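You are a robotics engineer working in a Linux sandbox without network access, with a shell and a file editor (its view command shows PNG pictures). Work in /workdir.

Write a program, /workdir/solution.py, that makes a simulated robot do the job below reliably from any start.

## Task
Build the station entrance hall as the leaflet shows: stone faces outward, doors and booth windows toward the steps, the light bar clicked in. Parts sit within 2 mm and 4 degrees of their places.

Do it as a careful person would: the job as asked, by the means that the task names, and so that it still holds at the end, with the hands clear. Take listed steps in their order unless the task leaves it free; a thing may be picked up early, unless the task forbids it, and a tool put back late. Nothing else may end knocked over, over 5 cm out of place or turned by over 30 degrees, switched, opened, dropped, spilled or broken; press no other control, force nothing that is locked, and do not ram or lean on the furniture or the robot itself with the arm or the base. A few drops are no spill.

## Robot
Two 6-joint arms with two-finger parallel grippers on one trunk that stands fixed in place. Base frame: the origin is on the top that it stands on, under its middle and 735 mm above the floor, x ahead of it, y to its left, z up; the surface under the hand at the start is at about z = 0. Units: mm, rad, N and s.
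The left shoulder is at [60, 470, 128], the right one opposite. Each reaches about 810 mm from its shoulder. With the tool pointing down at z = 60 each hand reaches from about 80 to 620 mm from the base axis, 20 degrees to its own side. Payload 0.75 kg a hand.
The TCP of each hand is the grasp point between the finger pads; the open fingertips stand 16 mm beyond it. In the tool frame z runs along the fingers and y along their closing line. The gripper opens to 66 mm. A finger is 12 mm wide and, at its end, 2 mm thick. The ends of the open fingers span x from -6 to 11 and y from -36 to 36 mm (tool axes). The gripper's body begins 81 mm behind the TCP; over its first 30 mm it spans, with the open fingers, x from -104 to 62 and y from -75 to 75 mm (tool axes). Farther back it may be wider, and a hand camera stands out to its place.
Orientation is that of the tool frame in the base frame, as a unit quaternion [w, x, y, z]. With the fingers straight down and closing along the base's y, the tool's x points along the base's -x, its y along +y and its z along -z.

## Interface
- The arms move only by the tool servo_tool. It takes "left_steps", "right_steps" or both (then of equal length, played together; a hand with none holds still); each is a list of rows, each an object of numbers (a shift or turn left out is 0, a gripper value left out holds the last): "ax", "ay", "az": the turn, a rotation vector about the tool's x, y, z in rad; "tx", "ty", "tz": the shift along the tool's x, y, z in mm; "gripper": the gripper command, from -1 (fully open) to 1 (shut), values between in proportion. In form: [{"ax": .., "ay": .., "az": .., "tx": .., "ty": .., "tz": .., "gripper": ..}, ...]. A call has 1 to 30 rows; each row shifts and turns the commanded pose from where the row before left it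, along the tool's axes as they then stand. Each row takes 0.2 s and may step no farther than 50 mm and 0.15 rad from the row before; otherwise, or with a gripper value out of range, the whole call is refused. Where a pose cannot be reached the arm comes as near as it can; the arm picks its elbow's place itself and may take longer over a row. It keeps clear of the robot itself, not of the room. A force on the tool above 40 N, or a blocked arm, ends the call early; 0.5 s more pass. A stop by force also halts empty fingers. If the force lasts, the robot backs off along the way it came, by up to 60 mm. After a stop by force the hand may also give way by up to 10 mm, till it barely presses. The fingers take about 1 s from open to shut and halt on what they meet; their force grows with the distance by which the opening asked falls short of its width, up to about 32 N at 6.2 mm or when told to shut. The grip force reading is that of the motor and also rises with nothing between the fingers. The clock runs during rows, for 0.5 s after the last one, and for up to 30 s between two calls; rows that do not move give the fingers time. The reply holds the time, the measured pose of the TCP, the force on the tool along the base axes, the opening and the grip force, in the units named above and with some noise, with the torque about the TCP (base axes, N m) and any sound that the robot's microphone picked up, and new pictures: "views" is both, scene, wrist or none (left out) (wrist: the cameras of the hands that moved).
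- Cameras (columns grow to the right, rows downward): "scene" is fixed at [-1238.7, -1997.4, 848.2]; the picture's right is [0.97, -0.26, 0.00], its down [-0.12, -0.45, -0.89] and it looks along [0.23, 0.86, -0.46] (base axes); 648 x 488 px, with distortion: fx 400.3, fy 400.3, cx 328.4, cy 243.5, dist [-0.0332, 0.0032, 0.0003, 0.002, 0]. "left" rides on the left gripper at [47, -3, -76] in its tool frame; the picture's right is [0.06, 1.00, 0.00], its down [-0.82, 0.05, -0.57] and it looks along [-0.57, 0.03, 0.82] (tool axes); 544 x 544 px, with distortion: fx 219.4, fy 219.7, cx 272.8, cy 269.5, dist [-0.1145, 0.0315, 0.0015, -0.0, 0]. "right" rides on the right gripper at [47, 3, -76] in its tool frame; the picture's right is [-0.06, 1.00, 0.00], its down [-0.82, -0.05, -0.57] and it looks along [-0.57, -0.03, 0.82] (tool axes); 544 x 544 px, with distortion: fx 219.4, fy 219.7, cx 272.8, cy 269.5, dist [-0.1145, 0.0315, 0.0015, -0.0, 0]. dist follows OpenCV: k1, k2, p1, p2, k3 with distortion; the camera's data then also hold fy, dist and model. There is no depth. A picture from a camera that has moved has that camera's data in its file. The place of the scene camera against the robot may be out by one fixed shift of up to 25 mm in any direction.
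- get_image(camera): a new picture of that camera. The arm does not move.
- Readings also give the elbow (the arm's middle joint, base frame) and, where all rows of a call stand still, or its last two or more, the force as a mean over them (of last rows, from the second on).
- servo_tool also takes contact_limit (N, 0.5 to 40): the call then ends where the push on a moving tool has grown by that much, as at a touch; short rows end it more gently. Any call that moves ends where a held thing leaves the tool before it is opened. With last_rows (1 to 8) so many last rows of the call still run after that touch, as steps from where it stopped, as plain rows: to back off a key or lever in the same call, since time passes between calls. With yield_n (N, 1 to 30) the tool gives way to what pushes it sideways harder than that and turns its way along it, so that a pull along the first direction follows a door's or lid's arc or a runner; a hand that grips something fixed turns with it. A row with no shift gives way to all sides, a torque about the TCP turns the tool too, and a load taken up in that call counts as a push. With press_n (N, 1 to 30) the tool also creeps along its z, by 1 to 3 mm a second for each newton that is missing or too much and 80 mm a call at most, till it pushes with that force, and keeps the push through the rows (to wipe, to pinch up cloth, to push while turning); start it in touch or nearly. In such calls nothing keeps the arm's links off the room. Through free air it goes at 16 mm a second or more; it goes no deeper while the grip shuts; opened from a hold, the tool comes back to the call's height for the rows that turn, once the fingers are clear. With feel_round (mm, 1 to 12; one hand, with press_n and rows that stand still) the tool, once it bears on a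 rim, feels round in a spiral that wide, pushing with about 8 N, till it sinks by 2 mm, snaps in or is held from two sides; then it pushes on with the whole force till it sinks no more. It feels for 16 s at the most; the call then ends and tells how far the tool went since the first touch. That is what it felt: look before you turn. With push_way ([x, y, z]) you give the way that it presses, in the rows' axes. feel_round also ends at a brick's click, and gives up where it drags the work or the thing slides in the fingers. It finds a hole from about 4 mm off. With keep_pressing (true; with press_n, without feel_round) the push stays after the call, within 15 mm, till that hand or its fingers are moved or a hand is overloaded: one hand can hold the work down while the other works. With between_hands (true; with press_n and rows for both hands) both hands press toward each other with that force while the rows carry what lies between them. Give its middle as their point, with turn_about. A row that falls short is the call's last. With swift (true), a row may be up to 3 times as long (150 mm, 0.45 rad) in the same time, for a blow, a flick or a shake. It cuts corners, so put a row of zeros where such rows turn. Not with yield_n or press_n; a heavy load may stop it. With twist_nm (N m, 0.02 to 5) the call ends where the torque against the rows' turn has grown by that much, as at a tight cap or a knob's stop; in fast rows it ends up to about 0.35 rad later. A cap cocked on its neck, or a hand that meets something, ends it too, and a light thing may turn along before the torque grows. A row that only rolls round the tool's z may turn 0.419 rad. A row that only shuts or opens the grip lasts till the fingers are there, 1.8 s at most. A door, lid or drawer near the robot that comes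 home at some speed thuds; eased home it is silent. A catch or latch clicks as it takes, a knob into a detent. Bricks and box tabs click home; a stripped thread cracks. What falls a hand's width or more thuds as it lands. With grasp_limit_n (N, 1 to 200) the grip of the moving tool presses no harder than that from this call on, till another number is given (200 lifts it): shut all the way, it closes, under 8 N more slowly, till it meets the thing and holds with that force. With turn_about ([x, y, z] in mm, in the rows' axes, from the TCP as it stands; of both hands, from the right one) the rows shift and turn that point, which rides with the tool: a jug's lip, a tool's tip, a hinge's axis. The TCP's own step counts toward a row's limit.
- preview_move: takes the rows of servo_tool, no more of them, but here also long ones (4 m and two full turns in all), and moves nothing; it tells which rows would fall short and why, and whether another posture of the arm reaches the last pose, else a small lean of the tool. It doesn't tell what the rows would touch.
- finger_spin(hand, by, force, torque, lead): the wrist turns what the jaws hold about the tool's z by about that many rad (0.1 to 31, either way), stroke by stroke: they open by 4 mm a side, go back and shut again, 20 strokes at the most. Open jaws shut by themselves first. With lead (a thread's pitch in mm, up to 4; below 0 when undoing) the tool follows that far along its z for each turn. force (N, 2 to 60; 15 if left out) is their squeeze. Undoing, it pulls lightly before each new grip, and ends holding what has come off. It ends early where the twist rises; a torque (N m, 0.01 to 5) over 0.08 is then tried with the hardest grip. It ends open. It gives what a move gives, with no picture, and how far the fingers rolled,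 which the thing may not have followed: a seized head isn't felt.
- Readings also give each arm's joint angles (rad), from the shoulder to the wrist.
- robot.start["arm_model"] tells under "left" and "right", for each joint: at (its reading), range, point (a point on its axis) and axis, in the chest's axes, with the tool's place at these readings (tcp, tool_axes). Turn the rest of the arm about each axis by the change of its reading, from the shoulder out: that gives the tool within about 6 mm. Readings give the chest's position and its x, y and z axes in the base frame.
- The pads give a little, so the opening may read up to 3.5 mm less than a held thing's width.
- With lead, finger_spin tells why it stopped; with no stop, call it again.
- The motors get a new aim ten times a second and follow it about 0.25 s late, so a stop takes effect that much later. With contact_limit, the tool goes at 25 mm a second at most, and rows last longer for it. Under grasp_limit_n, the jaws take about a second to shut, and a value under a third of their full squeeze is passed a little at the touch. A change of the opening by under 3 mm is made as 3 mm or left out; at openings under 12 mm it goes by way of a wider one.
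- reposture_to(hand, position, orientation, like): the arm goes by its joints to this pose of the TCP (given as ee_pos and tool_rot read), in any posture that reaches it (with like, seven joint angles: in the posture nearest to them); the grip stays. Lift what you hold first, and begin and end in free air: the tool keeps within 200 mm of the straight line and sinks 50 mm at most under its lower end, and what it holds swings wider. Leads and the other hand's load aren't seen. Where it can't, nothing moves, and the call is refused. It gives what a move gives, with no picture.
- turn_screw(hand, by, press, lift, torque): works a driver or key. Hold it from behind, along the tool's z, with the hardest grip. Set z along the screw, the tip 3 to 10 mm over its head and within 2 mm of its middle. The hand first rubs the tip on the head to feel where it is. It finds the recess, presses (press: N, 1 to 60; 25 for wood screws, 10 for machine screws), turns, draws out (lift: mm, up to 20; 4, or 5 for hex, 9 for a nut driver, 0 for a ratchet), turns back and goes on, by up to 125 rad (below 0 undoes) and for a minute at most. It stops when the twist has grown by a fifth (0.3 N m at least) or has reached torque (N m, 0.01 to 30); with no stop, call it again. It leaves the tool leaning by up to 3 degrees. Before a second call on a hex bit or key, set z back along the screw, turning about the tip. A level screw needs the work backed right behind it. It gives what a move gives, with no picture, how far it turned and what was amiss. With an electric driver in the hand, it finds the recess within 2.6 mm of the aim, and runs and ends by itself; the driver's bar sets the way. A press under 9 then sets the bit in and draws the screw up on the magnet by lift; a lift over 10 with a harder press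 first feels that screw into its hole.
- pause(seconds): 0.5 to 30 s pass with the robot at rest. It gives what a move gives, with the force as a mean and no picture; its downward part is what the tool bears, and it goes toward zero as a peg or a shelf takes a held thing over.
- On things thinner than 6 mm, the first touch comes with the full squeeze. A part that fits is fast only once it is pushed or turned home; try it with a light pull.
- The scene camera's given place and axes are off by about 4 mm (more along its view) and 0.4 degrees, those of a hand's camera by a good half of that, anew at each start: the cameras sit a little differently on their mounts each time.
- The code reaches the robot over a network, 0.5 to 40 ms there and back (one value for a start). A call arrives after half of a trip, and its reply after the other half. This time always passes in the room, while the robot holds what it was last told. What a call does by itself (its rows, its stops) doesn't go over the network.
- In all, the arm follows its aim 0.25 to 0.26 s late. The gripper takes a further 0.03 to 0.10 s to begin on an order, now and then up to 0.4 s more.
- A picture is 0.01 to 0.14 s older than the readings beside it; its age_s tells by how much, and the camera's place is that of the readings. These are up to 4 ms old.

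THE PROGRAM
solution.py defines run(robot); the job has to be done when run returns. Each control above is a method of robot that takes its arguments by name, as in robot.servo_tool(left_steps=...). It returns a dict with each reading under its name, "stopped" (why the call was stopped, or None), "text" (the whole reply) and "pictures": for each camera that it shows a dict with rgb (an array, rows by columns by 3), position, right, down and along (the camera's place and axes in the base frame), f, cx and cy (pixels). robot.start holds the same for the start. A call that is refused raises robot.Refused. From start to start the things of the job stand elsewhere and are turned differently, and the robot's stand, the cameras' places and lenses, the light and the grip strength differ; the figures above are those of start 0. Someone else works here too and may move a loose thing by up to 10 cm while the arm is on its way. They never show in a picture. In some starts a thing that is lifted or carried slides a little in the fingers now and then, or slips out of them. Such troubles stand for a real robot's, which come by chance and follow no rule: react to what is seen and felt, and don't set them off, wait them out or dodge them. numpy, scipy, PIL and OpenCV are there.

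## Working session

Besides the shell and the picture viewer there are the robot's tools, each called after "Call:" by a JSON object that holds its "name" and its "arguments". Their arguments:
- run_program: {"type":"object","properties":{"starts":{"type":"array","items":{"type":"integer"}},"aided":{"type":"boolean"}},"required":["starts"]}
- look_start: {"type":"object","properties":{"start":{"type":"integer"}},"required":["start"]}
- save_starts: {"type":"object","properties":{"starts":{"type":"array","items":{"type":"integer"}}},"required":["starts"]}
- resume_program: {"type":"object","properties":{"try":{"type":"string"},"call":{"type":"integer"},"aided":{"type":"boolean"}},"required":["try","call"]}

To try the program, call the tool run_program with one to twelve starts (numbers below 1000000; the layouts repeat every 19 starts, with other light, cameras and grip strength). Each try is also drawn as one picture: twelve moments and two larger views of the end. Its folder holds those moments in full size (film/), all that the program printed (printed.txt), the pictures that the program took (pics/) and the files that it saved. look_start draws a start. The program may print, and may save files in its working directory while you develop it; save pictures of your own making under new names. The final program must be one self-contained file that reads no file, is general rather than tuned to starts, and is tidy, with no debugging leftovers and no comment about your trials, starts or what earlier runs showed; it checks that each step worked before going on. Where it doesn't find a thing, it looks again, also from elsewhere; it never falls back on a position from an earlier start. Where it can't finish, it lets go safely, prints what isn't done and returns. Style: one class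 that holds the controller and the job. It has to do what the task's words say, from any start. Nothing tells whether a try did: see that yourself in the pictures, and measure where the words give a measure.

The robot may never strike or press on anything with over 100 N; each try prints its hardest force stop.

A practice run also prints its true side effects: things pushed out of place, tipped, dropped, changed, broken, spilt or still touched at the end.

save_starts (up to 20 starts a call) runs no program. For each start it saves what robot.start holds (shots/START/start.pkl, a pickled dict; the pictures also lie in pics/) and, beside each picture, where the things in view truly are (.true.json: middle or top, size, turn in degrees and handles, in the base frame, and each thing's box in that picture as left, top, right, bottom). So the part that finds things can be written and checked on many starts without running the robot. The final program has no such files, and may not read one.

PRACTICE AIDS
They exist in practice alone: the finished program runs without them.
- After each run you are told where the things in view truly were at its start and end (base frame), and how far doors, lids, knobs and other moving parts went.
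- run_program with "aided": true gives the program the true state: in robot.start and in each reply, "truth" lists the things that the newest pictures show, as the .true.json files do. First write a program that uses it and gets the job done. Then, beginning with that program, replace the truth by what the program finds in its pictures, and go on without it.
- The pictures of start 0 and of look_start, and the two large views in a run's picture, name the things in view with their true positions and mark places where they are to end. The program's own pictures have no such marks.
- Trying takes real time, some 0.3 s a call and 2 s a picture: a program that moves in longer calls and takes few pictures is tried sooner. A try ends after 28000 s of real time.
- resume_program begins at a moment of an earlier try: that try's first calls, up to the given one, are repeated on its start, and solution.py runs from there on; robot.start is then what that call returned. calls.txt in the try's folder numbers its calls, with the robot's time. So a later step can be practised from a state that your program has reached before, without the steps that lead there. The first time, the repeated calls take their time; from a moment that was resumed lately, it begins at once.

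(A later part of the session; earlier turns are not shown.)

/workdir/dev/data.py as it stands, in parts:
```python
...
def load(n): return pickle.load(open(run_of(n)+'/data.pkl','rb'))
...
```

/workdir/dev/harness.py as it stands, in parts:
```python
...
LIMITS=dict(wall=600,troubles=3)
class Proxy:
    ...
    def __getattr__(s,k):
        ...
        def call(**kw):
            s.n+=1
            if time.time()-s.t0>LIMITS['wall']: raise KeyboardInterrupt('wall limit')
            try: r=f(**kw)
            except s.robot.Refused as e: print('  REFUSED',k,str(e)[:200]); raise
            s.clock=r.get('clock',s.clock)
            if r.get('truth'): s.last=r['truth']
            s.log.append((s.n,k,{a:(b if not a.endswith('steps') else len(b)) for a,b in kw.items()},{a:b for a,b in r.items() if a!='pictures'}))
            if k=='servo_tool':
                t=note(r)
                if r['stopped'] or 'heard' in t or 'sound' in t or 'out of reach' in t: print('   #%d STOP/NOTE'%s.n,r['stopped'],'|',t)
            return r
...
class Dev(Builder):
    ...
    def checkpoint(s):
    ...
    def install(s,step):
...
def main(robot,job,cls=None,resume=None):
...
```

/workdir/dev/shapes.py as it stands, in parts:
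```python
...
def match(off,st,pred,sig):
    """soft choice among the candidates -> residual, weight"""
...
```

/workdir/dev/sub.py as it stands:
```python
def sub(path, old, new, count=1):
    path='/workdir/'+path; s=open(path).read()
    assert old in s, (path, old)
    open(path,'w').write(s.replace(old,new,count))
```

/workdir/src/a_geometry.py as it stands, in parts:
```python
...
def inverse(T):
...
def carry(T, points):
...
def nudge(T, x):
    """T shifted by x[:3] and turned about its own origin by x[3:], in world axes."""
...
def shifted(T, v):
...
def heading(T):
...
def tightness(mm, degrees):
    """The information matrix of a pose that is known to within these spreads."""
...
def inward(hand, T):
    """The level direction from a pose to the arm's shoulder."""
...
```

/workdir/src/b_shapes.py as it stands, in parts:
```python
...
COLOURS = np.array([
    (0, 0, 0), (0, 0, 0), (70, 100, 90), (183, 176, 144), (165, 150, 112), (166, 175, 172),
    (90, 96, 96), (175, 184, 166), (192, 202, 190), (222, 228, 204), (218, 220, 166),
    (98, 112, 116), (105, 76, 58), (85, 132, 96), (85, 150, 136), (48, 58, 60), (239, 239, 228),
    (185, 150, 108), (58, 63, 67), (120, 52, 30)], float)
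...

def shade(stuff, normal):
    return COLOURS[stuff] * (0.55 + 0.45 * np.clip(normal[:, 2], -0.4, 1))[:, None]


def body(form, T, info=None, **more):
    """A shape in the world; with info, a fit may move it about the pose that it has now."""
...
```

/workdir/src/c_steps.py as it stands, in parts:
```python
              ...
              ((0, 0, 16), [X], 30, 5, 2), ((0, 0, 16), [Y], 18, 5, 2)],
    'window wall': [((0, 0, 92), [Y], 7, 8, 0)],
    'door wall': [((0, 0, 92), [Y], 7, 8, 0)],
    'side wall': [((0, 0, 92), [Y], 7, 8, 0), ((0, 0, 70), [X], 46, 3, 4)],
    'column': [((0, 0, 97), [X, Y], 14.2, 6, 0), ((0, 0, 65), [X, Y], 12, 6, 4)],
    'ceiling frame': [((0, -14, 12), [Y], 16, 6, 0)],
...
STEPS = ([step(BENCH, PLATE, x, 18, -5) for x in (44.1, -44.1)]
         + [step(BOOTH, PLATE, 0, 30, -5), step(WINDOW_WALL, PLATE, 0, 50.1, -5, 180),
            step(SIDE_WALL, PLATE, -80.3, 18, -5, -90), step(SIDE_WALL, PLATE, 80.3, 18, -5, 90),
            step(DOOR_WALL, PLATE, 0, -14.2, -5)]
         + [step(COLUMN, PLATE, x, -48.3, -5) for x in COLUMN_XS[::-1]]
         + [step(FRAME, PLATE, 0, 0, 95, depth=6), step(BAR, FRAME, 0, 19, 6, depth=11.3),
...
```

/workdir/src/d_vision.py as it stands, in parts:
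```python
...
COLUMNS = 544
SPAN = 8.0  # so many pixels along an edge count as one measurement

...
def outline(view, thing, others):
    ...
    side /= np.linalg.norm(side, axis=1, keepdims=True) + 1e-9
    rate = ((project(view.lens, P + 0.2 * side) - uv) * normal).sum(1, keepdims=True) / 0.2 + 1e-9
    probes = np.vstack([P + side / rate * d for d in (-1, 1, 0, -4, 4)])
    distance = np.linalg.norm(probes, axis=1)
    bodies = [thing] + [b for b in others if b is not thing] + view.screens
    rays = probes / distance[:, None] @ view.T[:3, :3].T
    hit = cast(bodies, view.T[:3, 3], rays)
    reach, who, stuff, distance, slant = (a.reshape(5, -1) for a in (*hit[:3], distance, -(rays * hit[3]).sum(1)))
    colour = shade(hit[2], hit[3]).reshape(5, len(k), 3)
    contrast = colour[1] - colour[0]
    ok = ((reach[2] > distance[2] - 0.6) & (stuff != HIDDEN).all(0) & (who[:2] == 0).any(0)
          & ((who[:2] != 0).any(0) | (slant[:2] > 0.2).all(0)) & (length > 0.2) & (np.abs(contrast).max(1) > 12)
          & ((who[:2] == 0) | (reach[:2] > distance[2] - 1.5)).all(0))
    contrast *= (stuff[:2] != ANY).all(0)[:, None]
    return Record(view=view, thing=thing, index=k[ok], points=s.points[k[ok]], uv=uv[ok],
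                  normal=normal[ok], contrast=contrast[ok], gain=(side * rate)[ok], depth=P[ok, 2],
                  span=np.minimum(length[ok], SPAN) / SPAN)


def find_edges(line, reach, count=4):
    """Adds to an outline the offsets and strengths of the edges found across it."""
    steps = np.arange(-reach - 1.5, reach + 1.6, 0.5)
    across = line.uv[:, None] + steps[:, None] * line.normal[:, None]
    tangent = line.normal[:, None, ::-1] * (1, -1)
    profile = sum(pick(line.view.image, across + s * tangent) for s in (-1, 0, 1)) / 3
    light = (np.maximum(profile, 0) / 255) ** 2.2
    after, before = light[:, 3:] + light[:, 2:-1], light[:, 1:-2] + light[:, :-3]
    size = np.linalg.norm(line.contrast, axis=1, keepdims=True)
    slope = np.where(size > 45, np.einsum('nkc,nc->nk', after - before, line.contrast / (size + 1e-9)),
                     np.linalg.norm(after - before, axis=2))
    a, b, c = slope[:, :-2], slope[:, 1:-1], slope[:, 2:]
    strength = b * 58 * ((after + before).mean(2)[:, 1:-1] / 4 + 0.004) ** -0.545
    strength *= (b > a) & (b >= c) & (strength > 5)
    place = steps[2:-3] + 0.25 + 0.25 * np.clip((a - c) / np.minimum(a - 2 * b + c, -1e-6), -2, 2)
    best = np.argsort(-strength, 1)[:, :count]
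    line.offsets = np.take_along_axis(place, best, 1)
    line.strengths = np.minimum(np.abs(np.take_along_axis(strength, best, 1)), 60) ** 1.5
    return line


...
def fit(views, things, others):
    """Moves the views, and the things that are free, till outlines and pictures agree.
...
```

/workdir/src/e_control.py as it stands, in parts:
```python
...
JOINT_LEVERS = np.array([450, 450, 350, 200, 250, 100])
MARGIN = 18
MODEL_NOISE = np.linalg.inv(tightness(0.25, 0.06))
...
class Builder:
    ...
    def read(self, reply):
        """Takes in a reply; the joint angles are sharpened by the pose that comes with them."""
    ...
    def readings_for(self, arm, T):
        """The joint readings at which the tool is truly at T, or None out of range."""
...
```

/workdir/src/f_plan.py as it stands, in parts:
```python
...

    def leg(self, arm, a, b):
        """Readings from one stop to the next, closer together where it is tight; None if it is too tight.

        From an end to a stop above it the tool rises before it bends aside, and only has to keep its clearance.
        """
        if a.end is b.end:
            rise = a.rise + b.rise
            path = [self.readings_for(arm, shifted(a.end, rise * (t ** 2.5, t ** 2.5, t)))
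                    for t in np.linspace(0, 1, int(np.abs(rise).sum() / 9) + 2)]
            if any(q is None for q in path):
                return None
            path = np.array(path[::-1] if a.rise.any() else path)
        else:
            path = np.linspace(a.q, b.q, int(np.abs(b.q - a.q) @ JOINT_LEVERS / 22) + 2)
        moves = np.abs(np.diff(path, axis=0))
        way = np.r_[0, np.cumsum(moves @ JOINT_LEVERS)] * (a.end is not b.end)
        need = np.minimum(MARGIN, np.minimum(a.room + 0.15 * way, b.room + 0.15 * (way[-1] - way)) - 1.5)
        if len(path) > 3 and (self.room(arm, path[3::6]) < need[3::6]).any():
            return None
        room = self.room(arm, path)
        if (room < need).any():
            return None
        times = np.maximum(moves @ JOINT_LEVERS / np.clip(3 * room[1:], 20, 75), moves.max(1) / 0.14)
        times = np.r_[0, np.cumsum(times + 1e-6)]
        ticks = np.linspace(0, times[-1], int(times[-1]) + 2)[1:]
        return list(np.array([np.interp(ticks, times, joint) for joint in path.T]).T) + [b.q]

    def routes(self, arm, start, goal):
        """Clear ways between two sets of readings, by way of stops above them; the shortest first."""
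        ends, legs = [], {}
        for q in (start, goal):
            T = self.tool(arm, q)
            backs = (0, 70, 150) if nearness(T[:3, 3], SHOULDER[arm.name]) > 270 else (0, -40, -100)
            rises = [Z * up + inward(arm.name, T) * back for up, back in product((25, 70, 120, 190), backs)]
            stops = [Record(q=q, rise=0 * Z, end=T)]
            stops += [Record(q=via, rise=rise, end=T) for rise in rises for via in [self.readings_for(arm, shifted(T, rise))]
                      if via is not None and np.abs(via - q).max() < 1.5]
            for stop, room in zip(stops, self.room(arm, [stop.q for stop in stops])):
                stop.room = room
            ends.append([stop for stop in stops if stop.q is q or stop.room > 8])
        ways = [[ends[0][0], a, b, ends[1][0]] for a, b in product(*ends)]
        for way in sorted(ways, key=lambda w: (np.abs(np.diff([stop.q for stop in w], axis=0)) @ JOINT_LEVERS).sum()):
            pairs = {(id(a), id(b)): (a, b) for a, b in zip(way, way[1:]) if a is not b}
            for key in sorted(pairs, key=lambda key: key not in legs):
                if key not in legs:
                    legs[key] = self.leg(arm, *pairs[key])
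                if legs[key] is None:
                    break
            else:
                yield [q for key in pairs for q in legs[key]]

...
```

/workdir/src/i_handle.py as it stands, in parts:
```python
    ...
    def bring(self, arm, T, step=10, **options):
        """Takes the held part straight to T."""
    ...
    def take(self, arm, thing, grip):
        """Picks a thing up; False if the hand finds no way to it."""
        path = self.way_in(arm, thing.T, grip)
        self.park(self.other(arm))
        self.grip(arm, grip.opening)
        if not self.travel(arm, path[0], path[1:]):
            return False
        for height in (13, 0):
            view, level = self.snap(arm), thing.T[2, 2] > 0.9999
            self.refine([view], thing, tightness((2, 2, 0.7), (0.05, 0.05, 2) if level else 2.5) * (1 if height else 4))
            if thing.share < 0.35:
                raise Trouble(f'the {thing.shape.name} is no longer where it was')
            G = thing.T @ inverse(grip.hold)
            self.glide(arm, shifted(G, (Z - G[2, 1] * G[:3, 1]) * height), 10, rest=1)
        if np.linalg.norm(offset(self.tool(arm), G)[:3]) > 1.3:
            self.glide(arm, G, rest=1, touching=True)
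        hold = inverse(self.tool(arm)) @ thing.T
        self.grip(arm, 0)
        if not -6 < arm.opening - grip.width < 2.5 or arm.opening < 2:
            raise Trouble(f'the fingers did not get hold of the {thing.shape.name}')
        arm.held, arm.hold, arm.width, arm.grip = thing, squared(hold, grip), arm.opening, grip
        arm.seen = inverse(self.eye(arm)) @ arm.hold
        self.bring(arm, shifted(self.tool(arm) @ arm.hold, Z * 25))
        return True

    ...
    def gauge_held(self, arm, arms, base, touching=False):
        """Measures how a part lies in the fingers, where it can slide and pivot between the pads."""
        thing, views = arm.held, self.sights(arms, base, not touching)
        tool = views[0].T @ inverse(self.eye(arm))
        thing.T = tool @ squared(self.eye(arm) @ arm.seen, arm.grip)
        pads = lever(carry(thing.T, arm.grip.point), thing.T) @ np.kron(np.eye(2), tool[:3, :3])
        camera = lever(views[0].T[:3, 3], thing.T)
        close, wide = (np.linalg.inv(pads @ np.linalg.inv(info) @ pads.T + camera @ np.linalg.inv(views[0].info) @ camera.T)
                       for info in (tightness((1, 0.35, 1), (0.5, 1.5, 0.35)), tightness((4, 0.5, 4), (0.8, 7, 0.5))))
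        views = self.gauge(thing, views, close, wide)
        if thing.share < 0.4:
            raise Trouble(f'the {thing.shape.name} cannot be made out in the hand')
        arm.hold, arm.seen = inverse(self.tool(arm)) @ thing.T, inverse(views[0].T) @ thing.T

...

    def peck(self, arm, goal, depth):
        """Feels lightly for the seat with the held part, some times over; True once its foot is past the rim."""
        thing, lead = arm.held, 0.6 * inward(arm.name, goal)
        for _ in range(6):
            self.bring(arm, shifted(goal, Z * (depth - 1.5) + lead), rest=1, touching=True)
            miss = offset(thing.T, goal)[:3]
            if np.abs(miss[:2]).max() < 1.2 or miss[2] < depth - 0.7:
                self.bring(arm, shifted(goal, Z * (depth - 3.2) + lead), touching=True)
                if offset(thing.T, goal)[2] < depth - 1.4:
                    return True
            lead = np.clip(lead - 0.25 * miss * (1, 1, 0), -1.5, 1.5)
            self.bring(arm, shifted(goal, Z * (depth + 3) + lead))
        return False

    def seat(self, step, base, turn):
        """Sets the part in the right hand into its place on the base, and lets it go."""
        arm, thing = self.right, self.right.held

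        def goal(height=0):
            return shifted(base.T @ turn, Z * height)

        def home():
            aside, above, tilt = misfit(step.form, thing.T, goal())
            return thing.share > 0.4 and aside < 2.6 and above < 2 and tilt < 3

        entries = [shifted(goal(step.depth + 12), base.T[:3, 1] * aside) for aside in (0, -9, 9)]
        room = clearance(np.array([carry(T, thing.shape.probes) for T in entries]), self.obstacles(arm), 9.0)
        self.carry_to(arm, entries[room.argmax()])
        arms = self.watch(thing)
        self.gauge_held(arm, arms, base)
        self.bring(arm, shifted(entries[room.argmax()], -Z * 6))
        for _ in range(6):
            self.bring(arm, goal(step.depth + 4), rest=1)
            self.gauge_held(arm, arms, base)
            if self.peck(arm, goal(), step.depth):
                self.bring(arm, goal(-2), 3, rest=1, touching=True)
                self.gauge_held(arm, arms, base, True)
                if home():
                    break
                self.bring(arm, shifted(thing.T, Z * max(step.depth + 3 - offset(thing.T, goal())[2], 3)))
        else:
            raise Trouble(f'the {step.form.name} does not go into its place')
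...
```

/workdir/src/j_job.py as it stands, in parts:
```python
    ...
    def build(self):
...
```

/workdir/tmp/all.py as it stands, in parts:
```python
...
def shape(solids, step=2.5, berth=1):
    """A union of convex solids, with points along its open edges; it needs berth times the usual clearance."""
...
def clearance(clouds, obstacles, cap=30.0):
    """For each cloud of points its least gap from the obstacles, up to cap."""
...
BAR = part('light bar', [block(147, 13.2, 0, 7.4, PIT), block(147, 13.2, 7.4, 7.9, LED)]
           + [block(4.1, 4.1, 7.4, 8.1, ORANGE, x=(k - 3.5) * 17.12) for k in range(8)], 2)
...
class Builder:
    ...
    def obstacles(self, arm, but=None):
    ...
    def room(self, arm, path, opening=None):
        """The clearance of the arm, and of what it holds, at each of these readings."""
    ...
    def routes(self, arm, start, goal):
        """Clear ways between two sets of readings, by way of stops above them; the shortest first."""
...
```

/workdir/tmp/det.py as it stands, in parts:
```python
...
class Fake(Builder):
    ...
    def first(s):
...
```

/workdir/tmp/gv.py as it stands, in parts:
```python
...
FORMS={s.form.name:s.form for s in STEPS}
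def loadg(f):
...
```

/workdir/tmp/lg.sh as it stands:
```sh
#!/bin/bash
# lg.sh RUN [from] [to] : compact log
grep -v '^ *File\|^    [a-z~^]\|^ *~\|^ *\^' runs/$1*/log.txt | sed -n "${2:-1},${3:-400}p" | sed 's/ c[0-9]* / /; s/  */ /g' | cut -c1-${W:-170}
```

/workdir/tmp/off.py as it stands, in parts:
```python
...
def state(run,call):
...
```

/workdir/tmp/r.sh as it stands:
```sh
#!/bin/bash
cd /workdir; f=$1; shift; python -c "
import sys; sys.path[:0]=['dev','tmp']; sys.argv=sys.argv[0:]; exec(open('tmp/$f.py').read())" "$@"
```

View /workdir/tmp/m.png

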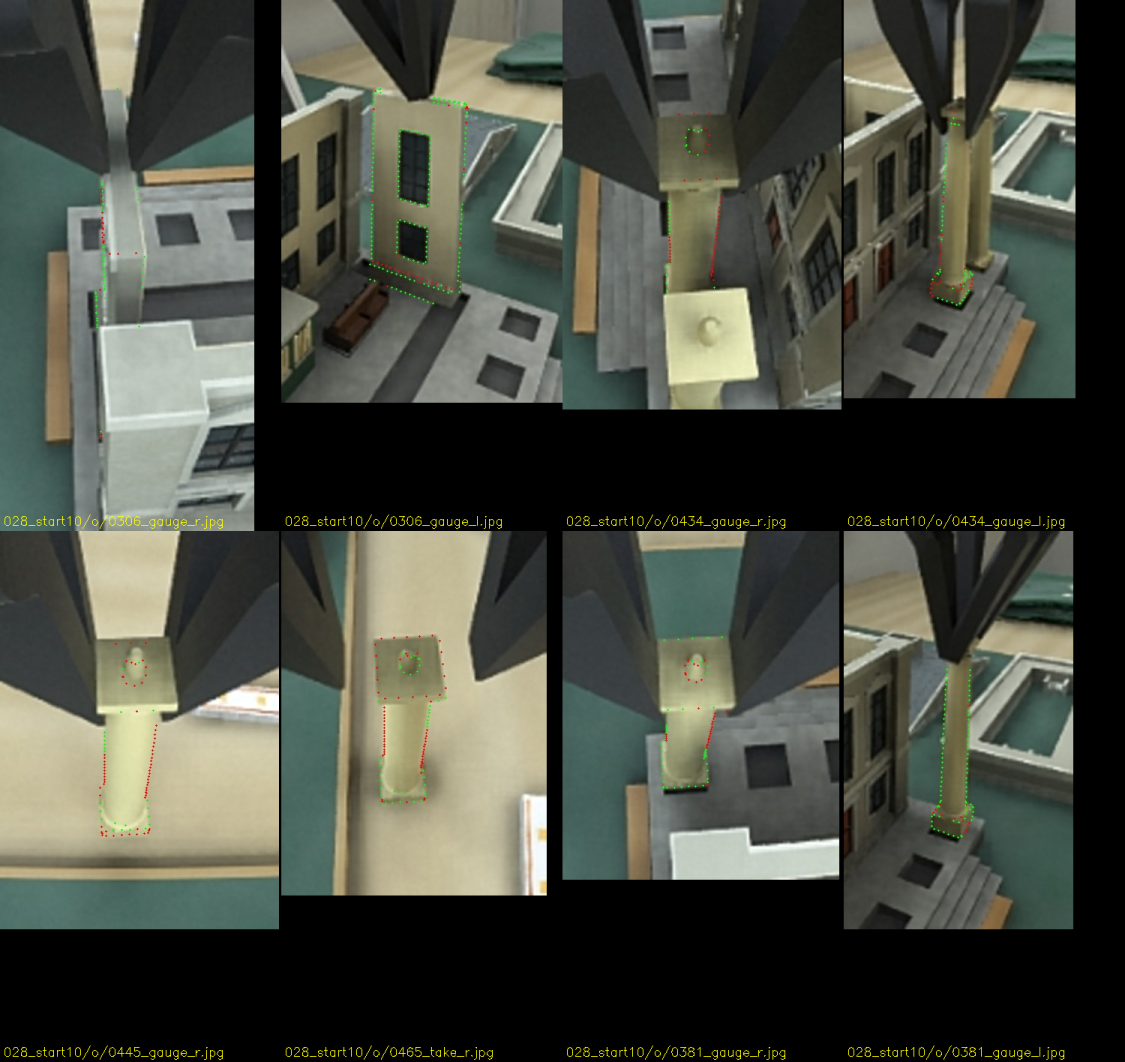

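```bash
cd /workdir; cat > tmp/bench.py <<'EOF'
"""edge-fit benchmark on gauge dumps: error against the (rounded) truth from perturbed starts"""
from gv import *
rng=np.random.default_rng(0); R={}
for f in sorted(sum([glob.glob('runs/%s*/g/*gauge*'%r) for r in sys.argv[1].split(',')],[])):
    g=loadg(f); t=g['truth']; form=FORMS[g['name']]
    if t is None or len(g['views'])<2: continue
    c=carry(g['W'],np.array(t['centre'],float))
    if np.linalg.norm(c-carry(g['T'],form.middle))>4: continue
    for k in range(3):
        V=[Record(**dict(vars(v),info=tightness(.3,.06))) for v in g['views']]
        T=nudge(g['T'],np.r_[rng.normal(size=3)*1.2,rng.normal(size=3)*.6*DEG]); b=body(form,T,tightness(1.5,1.2)); fit(V,[b],g['others'])
        R.setdefault(g['name'],[]).append(np.r_[carry(b.T,form.middle)-c,((heading(b.T)-heading(g['W']))/DEG-t['yaw']+45)%90-45,b.share,b.T[:3,3]])
for k,r in R.items():
    r=np.array(r); print('%-13s n%3d mean'%(k,len(r)//3),r[:,:4].mean(0),'sd',r[:,:4].std(0),'share %.2f min %.2f'%(r[:,4].mean(),r[:,4].min()),'repeat %.2f'%np.sqrt(r[:,5:].reshape(-1,3,3).var(1).sum(1).mean()))
EOF
bash tmp/r.sh bench 025,026,027,028
cp -r src tmp/src_a
cat > tmp/e.py <<'EOF'
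import sys; sys.path[:0]=['dev']
from sub import sub
V='src/d_vision.py'
sub(V,"""    colour = shade(hit[2], hit[3]).reshape(5, len(k), 3)
    contrast = colour[1] - colour[0]
""","""    dim, usual, bright = (shade(hit[2], hit[3], light).reshape(5, len(k), 3) for light in LIGHTS)
    contrast = usual[1] - usual[0]
""")
sub(V,"""    contrast *= (stuff[:2] != ANY).all(0)[:, None]
""","""    extremes = np.where((stuff[0] == stuff[1])[:, None], contrast, [dim[1] - bright[0], bright[1] - dim[0]])
    extremes *= (stuff[:2] != ANY).all(0)[:, None]
""")
sub(V,"contrast=contrast[ok]","extremes=extremes[:, ok]")
sub(V,"""    size = np.linalg.norm(line.contrast, axis=1, keepdims=True)
    slope = np.where(size > 45, np.einsum('nkc,nc->nk', after - before, line.contrast / (size + 1e-9)),
                     np.linalg.norm(after - before, axis=2))
""","""    slope = np.linalg.norm(after - before, axis=2) * (np.einsum('nkc,enc->enk', after - before, line.extremes) >= 0).any(0)
""")
sub(V,"SPAN = 8.0","LIGHTS = ((0.35, 0.75), (0.55, 1), (0.9, 1.05))  # on upright and on level faces: dim, usual, bright\nSPAN = 8.0")
sub('src/b_shapes.py',"""def shade(stuff, normal):
    return COLOURS[stuff] * (0.55 + 0.45 * np.clip(normal[:, 2], -0.4, 1))[:, None]""","""def shade(stuff, normal, light):
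    return COLOURS[stuff] * (light[0] + (light[1] - light[0]) * np.clip(normal[:, 2], -0.4, 1))[:, None]""")
EOF
python tmp/e.py; echo; bash tmp/r.sh bench 025,026,027,028
```

```text
window wall   n  4 mean [ 0.23  0.29  0.65 -0.02] sd [0.64 0.34 0.41 0.44] share 0.78 min 0.62 repeat 0.67
side wall     n 15 mean [-0.23 -0.58 -0.04 -1.08] sd [0.43 1.11 0.62 0.86] share 0.70 min 0.66 repeat 0.69
door wall     n  8 mean [-0.66  0.66  0.07  0.  ] sd [1.01 1.03 0.96 0.31] share 0.73 min 0.63 repeat 1.83
column        n  8 mean [-0.31 -0.32  0.66 -0.24] sd [0.32 1.03 1.03 0.75] share 0.57 min 0.37 repeat 0.96

window wall   n  4 mean [ 0.22  0.27  0.63 -0.02] sd [0.65 0.34 0.38 0.44] share 0.80 min 0.65 repeat 0.65
side wall     n 15 mean [-0.27 -0.46 -0.07 -1.13] sd [0.42 1.14 0.65 0.85] share 0.75 min 0.68 repeat 0.70
door wall     n  8 mean [-0.41  0.37  0.17 -0.01] sd [0.73 0.82 0.73 0.31] share 0.76 min 0.68 repeat 1.35
column        n  8 mean [-0.41 -0.27  0.7  -0.06] sd [0.33 0.42 0.63 0.69] share 0.68 min 0.48 repeat 0.57
```

```bash
cd /workdir; cat > tmp/e.py <<'EOF'
import sys; sys.path[:0]=['dev']
from sub import sub
S='src/c_steps.py'
sub(S,"'window wall': [((0, 0, 92), [Y], 7, 8, 0)]","'window wall': [((0, 0, 84), [Y], 7, 7, 0)]")
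sub(S,"'door wall': [((0, 0, 92), [Y], 7, 8, 0)]","'door wall': [((0, 0, 84), [Y], 7, 7, 0)]")
sub(S,"'side wall': [((0, 0, 92), [Y], 7, 8, 0)","'side wall': [((0, 0, 84), [Y], 7, 7, 0)")
sub(S,"((0, 0, 97), [X, Y], 14.2, 6, 0), ((0, 0, 65), [X, Y], 12, 6, 4)","((0, 0, 86), [X, Y], 12, 6, 0), ((0, 0, 60), [X, Y], 12, 6, 4)")
H='src/i_handle.py'
sub(H,"if thing.share < 0.35:","if thing.share < 0.3:")
sub(H,"if thing.share < 0.4:","if thing.share < 0.3:")
sub(H,"return thing.share > 0.4 and","return thing.share > 0.3 and")
sub(H,"""        thing, lead = arm.held, 0.6 * inward(arm.name, goal)
        for _ in range(6):
""","""        thing = arm.held
        for _ in range(2):
""")
sub(H,"def peck(self, arm, goal, depth):","def peck(self, arm, goal, depth, lead):")
sub(H,"            lead = np.clip(lead","            lead[:] = np.clip(lead")
sub(H,"goal(step.depth + 12), base","goal(step.depth + 22), base")
sub(H,"""-Z * 6))
        for _ in range(6):""","""-Z * 16))
        lead = 0.6 * inward(arm.name, goal())
        for _ in range(12):""")
sub(H,"self.peck(arm, goal(), step.depth)","self.peck(arm, goal(), step.depth, lead)")
EOF
python tmp/e.py; cat > solution.py <<'EOF'
import sys; sys.path.insert(0,'/workdir/dev')
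from harness import *
def job(b):
    LIMITS['wall']=2500
    for step in STEPS[7:14]:
        if not b.install(step): break
    b.checkpoint()
def run(robot): main(robot,job,resume=('028_start10',358))
EOF
cat > tmp/sum.py <<'EOF'
"""sum.py RUN: one line per step"""
import sys,re,glob
for f in sorted(glob.glob('runs/%s*/log.txt'%sys.argv[1])):
    T=open(f).read(); parts=re.split(r'(?m)^(?=#\d+ \S+ \S+ === step)',T); print('==',f.split('/')[1],re.findall(r'(?m)^.*(?:END.*|set up.*)$',T))
    out=[]
    for p in parts:
        m=re.match(r'#(\d+) \S+ \S+ === step (\d+) (.*)',p)
        if not m: continue
        pecks=len(re.findall(r'bring to [0-9.]+ ->.*\n(?=.*bring to (?:1\.[58]|2\.8|3\.[14]|8\.1|[7-9]\.\d|14\.3) )',p)); g=re.findall(r'gauge n \d+ .*?\*([0-9.]+)/\S+?\(([0-9.]+)\)',p)
        out.append('%s:%s#%s t%d g%d s%.2f m%.0f'%(m[2],m[3].split()[0][:4],m[1],p.count('taken'),len(g),min([float(a) for a,_ in g]+[1]),max([float(b) for _,b in g]+[0]))+' BAD'*('BAD' in p)
          +''.join('\n      !'+x[:130] for x in re.findall(r'(?m)(?:Trying again: |STOP/NOTE|REFUSED|^\w*(?:Error|Interrupt|Trouble))(.*)',p)))
    print(' | '.join(out))
EOF
```

```text
(no output)
```

Call:
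{"name": "resume_program", "arguments": {"try": "028_start10", "call": 358, "aided": true}}

```text
start 10: the program ran to its end; ended at 882 s after 246 calls; force stops 0; side effects: hall column0 is still touched; picture: runs/029_start10/film.png
truly, at the start (base frame, mm): window wall middle [405.0, 35.0, 59.0], turned -90.0 degrees; door wall middle [350.0, 35.0, 59.0], turned -90.0 degrees; short side wall middle [295.0, 85.0, 59.0], turned -90.0 degrees; double bench middle [151.0, -40.0, 9.0], turned 2.0 degrees; short side wall middle [295.0, -15.0, 59.0], turned -90.0 degrees; double bench middle [115.0, -336.0, 9.0], turned -47.0 degrees; ticket booth middle [117.0, 28.0, 18.0], turned -178.0 degrees; column middle [235.0, 135.0, 62.0], turned -90.0 degrees; column middle [235.0, 95.0, 62.0], turned -90.0 degrees; column middle [235.0, 55.0, 62.0], turned -90.0 degrees; column middle [235.0, 15.0, 62.0], turned -90.0 degrees; column middle [235.0, -25.0, 62.0], turned -90.0 degrees; column middle [235.0, -65.0, 62.0], turned -90.0 degrees; ceiling frame middle [275.0, -435.0, 20.0], turned -90.0 degrees; gabled roof middle [430.0, -450.0, 31.0], turned -90.0 degrees; clock turret middle [474.0, -186.0, 31.0], turned -12.0 degrees
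truly, at the end (base frame, mm): window wall middle [443.0, -200.0, 37.0], turned 90.0 degrees; door wall middle [339.0, -200.0, 69.0], turned -90.0 degrees; short side wall middle [316.0, -315.0, 20.0], turned -88.0 degrees; short side wall middle [370.0, -120.0, 66.0], turned -180.0 degrees; column middle [173.0, -274.0, 79.0], turned -87.0 degrees; column middle [304.0, -151.0, 69.0], turned 90.0 degrees; column middle [304.0, -184.0, 69.0], turned 90.0 degrees; column middle [305.0, -216.0, 69.0], turned 90.0 degrees; column middle [305.0, -247.0, 69.0], turned 89.0 degrees; column middle [304.0, -280.0, 69.0], turned 180.0 degrees; ceiling frame middle [275.0, -435.0, 20.0], turned -90.0 degrees; gabled roof middle [430.0, -450.0, 31.0], turned -90.0 degrees; clock turret middle [499.0, -188.0, 31.0], turned 0.0 degrees; light bar middle [128.0, -170.0, 4.0], turned 83.0 degrees; stepped podium middle [343.0, -200.0, 15.0], turned -90.0 degrees; green project board middle [450.0, -200.0, 8.0], turned -90.0 degrees
KeyboardInterrupt: too many troubles
```

```bash
cd /workdir; python tmp/sum.py 029; grep -A1 'taken\|take right' runs/029*/log.txt | grep 'take' | cut -c1-140
```

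```text
== 029_start10 ['#604 882s c76 END wall 564 rss 304 MB']
7:colu#358 t1 g4 s0.64 m2 | 8:colu#392 t1 g5 s0.55 m3 | 9:colu#436 t1 g4 s0.61 m2 | 10:colu#472 t1 g4 s0.58 m1 | 11:colu#507 t1 g4 s0.51 m2 | 12:colu#542 t3 g2 s0.49 m6 BAD
      !there is no clear way for the column.
      !there is no clear way for the column.
      !there is no clear way for the column.
      !: too many troubles
#361 514s c2 take right column point [ 0  0 86] axis [0. 1. 0.] cost 0.1 tool z [ 0.01  0.17 -0.98] x [0.03 0.98 0.17]
#371 529s c3   taken opening 9.8 [-0.8 0.0 -0.9 | -0.0 -0.2 -0.0]
#395 567s c11 take right column point [ 0  0 86] axis [0. 1. 0.] cost 0.0 tool z [ 0.  0. -1.] x [0.01 1.   0.  ]
#406 584s c12   taken opening 9.8 [2.0 0.0 -2.7 | -0.0 0.9 0.0]
#440 628s c23 take right column point [ 0  0 86] axis [0. 1. 0.] cost 0.0 tool z [ 0.  0. -1.] x [0.03 1.   0.  ]
#451 642s c24   taken opening 10.8 [0.9 0.0 2.9 | -0.0 0.4 0.0]
#475 680s c35 take right column point [ 0  0 86] axis [0. 1. 0.] cost 0.1 tool z [ 0.    0.17 -0.98] x [0.02 0.98 0.17]
#486 696s c35   taken opening 9.8 [-0.6 0.0 -0.5 | -0.0 -0.2 -0.0]
#510 732s c46 take right column point [ 0  0 86] axis [0. 1. 0.] cost 0.1 tool z [ 0.01  0.17 -0.98] x [0.07 0.98 0.17]
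#521 748s c47   taken opening 9.8 [0.3 -0.0 -2.4 | 0.0 -0.1 0.0]
#546 786s c58 take right column point [ 0  0 86] axis [0. 1. 0.] cost 0.8 tool z [ 0.06  0.5  -0.87] x [0.11 0.86 0.5 ]
#556 800s c58   taken opening 10.1 [-0.8 0.0 -0.6 | -0.0 -0.2 -0.0]
#571 830s c67 take right column point [ 0  0 86] axis [1. 0. 0.] cost 0.0 tool z [ 0.  0. -1.] x [-1. -0.  0.]
#580 841s c67   taken opening 9.8 [-0.3 -0.0 -0.5 | 0.0 -0.2 0.0]
#594 867s c74 take right column point [ 0  0 86] axis [1. 0. 0.] cost 0.0 tool z [ 0.  0. -1.] x [ 1.   -0.01  0.  ]
#604 882s c74   taken opening 9.8 [-0.1 -0.0 -0.1 | 0.0 0.2 0.0]
```

```bash
cd /workdir; cat > tmp/when.py <<'EOF'
"""when.py RUN name : calls at which the truth of named things changes"""
import pickle,glob,sys,numpy as np
L=pickle.load(open(glob.glob('runs/%s*/calls.pkl'%sys.argv[1])[0],'rb')); seen={}
for n,k,kw,r in L:
    for t in r.get('truth') or []:
        if any(w in t['name'] for w in sys.argv[2:]):
            key=(t['name'],tuple(np.round(np.array(t['centre'])/4).astype(int)),int(t['tilt']/3))
            if key not in seen: seen[key]=n; print(n,t['name'],t['centre'],t['yaw'],t['tilt'])
EOF
python tmp/when.py 029 wall turret | head -30; bash tmp/lg.sh 029 | grep -v 'refine' | sed -n '/=== step 12/,$p' | head -30 | cut -c1-160
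```

```text
359 window wall [443.0, -200.0, 37.0] 90.0 74
359 door wall [339.0, -200.0, 69.0] -90.0 2
359 short side wall [316.0, -315.0, 20.0] -88.0 92
359 short side wall [370.0, -120.0, 66.0] -180.0 0
359 clock turret [499.0, -188.0, 31.0] 0.0 0
#542 777s === step 12 column
#546 786s take right column point [ 0 0 86] axis [0. 1. 0.] cost 0.8 tool z [ 0.06 0.5 -0.87] x [0.11 0.86 0.5 ]
#556 800s taken opening 10.1 [-0.8 0.0 -0.6 | -0.0 -0.2 -0.0]
Trying again: there is no clear way for the column.
#556 800s set down at [ 174. -274. 0.] up [0. 0. 1.]
#560 816s gauge n 14 0.56/0.6(0.6) *0.59/0.9(1.9) 0.53/1.4(6.1) change [-0.1 0.7 1.8 | 0.5 -0.1 -0.0] cams 1.1/0.71
 at (171.1 -272.8 77.0) yaw 93.0 tilt 2.1 truth [ 172. -274. 78.] 93 1
#571 830s inspect column merit 0.80 share 0.76 at (172.5 -274.4 52.2) yaw 93.0 tilt 0.0 truth [ 173. -275. 53.] 93 0
#571 830s take right column point [ 0 0 86] axis [1. 0. 0.] cost 0.0 tool z [ 0. 0. -1.] x [-1. -0. 0.]
#580 841s taken opening 9.8 [-0.3 -0.0 -0.5 | 0.0 -0.2 0.0]
Trying again: there is no clear way for the column.
#580 841s set down at [ 174. -274. 0.] up [0. 0. 1.]
#583 851s gauge n 31 0.46/-0.1(0.4) *0.49/0.7(6.2) 0.13/1.1(41.7) change [0.9 -0.3 6.0 | 0.0 1.9 -0.0] cams 0.0/0.00
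 at (173.1 -273.6 77.9) yaw -87.2 tilt 1.9 truth [ 172. -274. 74.] -87 0 BAD
#594 867s inspect column merit 0.73 share 0.70 at (172.8 -273.4 52.9) yaw -87.6 tilt 0.0 truth [ 173. -274. 53.] -87 0
#594 867s take right column point [ 0 0 86] axis [1. 0. 0.] cost 0.0 tool z [ 0. 0. -1.] x [ 1. -0.01 0. ]
#604 882s taken opening 9.8 [-0.1 -0.0 -0.1 | 0.0 0.2 0.0]
Trying again: there is no clear way for the column.
Traceback (most recent call last):
KeyboardInterrupt: too many troubles
#604 882s END wall 564 rss 304 MB
```

View /workdir/runs/029_start10/film.png

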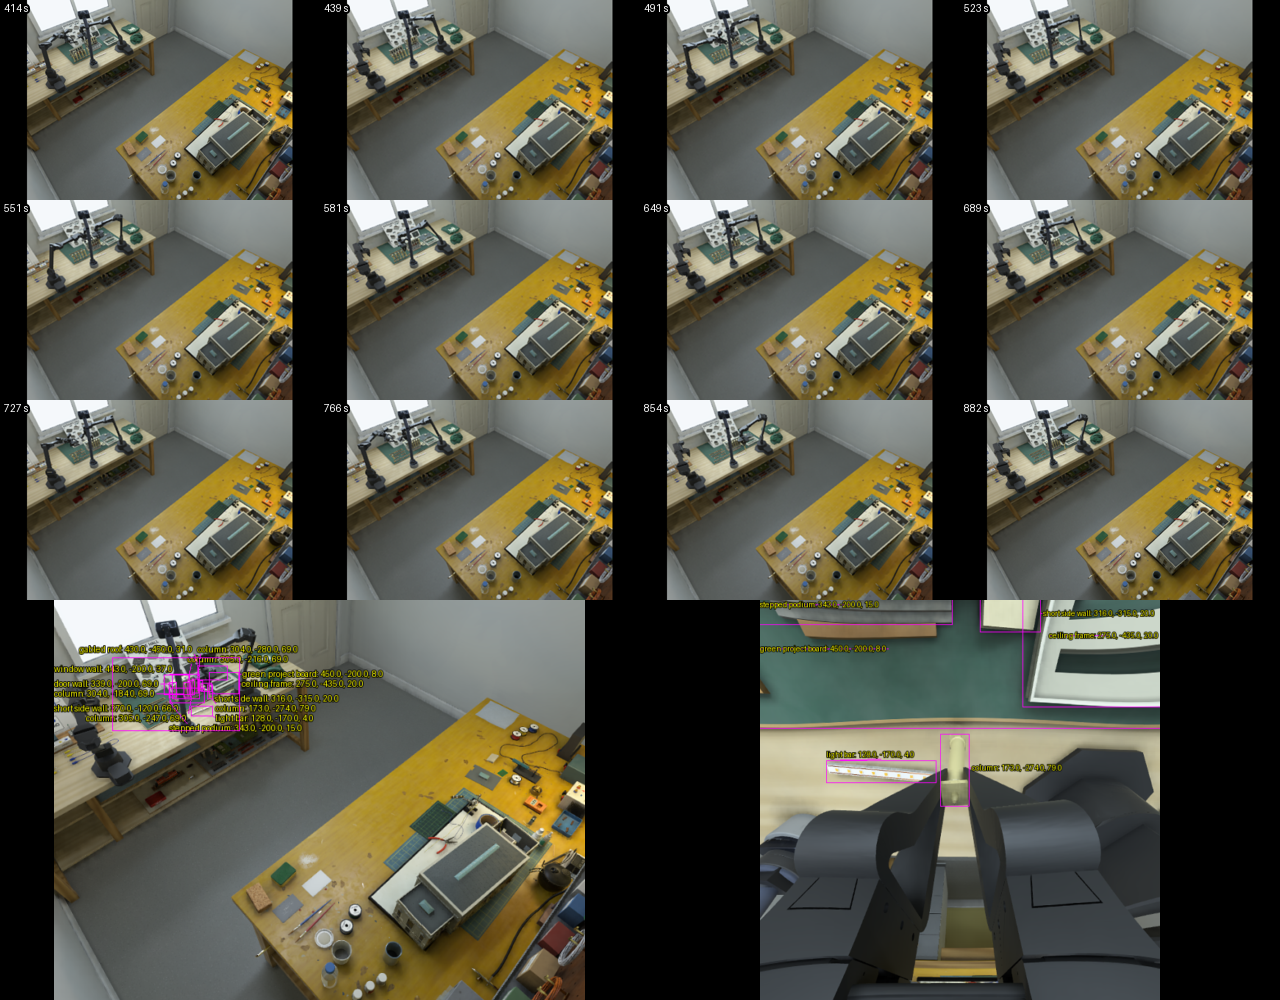

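```bash
cd /workdir
cat tmp/off.py; ls runs/029_start10/*.pkl; cat > tmp/t3.py <<'EOF'
from off import *
for ck in (556,580):
    b=state('029_start10',ck); arm=b.right; thing=arm.held; goal=b.goal; base=b.plate
    entries=[shifted(goal,Z*27+base.T[:3,1]*a) for a in(0,-9,9)]
    print(clearance(np.array([carry(T,thing.shape.probes) for T in entries]),b.obstacles(arm),9.))
    for T in entries[:2]:
        q=b.readings_for(arm,T@inverse(arm.hold)); print(q, b.room(arm,[q,arm.q]) if q is not None else None)
        print(len(list(islice(b.routes(arm,arm.q,q),3))))
EOF
bash tmp/r.sh t3
```

```text
import sys; sys.path[:0]=['dev','tmp']
from harness import *
def state(run,call):
    b=Builder.__new__(Builder); vars(b).update(restore('runs/%s/ck_%d.pkl'%(run,call))); return b
def who(b,arm,q,op=None):
    bodies=b.limbs(arm,q,arm.opening if op is None else op); bodies+=[body(arm.held.shape,bodies[0].T@arm.hold)] if arm.held else []
    return sorted((round(float(clearance(cloud([x])[None],[o])[0]),1),i,IDS.get(id(o.shape))) for i,x in enumerate(bodies) for o in b.obstacles(arm))[:3]
runs/029_start10/calls.pkl
runs/029_start10/ck_358.pkl
runs/029_start10/ck_371.pkl
runs/029_start10/ck_392.pkl
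runs/029_start10/ck_406.pkl
runs/029_start10/ck_436.pkl
runs/029_start10/ck_451.pkl
runs/029_start10/ck_472.pkl
runs/029_start10/ck_486.pkl
runs/029_start10/ck_507.pkl
runs/029_start10/ck_521.pkl
runs/029_start10/ck_542.pkl
runs/029_start10/ck_556.pkl
runs/029_start10/ck_580.pkl
runs/029_start10/ck_604.pkl
[9. 9. 9.]
[ 1.08  0.61  1.06 -0.27  1.94 -0.48] [13.87 14.52]
0
[ 1.1   0.59  1.09 -0.27  1.93 -0.46] [13.47 14.52]
3
[9. 9. 9.]
[ 0.97  0.27  1.51 -0.02  1.37 -0.56] [15.62 15.09]
0
[ 0.99  0.25  1.54 -0.02  1.36 -0.54] [14.49 15.09]
3
```

```bash
cd /workdir; cat > tmp/e.py <<'EOF'
import sys; sys.path[:0]=['dev']
from sub import sub
F='src/f_plan.py'
sub(F,"def leg(self, arm, a, b):","def leg(self, arm, a, b, margin):")
sub(F,"np.minimum(MARGIN, np","np.minimum(margin, np")
sub(F,'''by way of stops above them; the shortest first."""''','''by way of stops above them; roomy and short ones first."""''')
sub(F,"""        for way in sorted(ways, key=lambda w: (np.abs(np.diff([stop.q for stop in w], axis=0)) @ JOINT_LEVERS).sum()):
            pairs = {(id(a), id(b)): (a, b) for a, b in zip(way, way[1:]) if a is not b}
""","""        ways.sort(key=lambda way: (np.abs(np.diff([stop.q for stop in way], axis=0)) @ JOINT_LEVERS).sum())
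        for margin, way in product(MARGINS, ways):
            pairs = {(id(a), id(b), margin): (a, b, margin) for a, b in zip(way, way[1:]) if a is not b}
""")
sub('src/e_control.py',"MARGIN = 18","MARGINS = (18, 8)")
H='src/i_handle.py'
sub(H,"""        room = clearance(np.array([carry(T, thing.shape.probes) for T in entries]), self.obstacles(arm), 9.0)
""","""        shafts = [np.vstack([carry(T, thing.shape.probes) + Z * up for up in (-16, 30, 75)]) for T in entries]
        room = clearance(np.array(shafts), self.obstacles(arm), 5.0)
""")
sub(H,"""                self.bring(arm, goal(-2), 3, rest=1, touching=True)
""","""                self.bring(arm, goal(-2), 3, rest=1, touching=True)
                if step.form is BAR:
                    self.click(arm, goal())
""")
sub(H,"    def seat(self",'''    def click(self, arm, goal):
        """Presses the held part down, harder and harder, till it is heard to click home."""
        for depth in range(4, 20, 3):
            if 'click' in self.reply['text']:
                break
            self.bring(arm, shifted(goal, -Z * depth), 3, rest=2, touching=True)
        self.bring(arm, shifted(goal, -Z), 3, rest=1, touching=True)

    def seat(self''')
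sub('dev/harness.py',"'heard' in t or","'heard' in t or 'click' in t or 'thud' in t or")
EOF
python tmp/e.py; cat > solution.py <<'EOF'
import sys; sys.path.insert(0,'/workdir/dev')
from harness import *
def job(b):
    LIMITS.update(wall=4500,troubles=4)
    b.build()
def run(robot): main(robot,job)
EOF
python - <<'EOF'
import pickle,glob
L=pickle.load(open('/workdir/runs/029_start10/calls.pkl','rb')); r=[x for x in L if x[1]=='servo_tool'][5][3]; print([k for k in r]); print(r['text'][:300].replace('\n',' | '))
import collections
for f in glob.glob('/workdir/runs/0[12]*/calls.pkl'):
    try:
        for x in pickle.load(open(f,'rb')):
            for l in x[3]['text'].split('\n'):
                if any(w in l for w in('thud','click','sound','micro')): print(f[14:25],x[0],l[:150])
    except Exception as e: pass
EOF
```

```text
['stopped', 'text', 'clock', 'left_ee_pos', 'left_tool_rot', 'left_contact_force', 'left_ft_torque', 'left_grip_width', 'left_gripper_force', 'left_joint angles', 'left_elbow', 'right_ee_pos', 'right_tool_rot', 'right_contact_force', 'right_ft_torque', 'right_grip_width', 'right_gripper_force', 'right_joint angles', 'right_elbow', "right joints allow a turn about the tool's z of", 'chest position', 'chest axes', 'truth']
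clock: 525.9 | left_ee_pos: [209.1, 404.3, 248.1] | left_tool_rot: [0.149, 0.332, 0.93, -0.043] | left_contact_force: [-0.8, -0.2, 1.2] | left_ft_torque: [0.03, -0.05, 0.03] | left_grip_width: 66.0 | left_gripper_force: 0.1 | left_joint angles: [0.29, -0.859, 0.0, 2.197, 0.101, 1.508, -0.387] | left_elbow: [-120.0,
```

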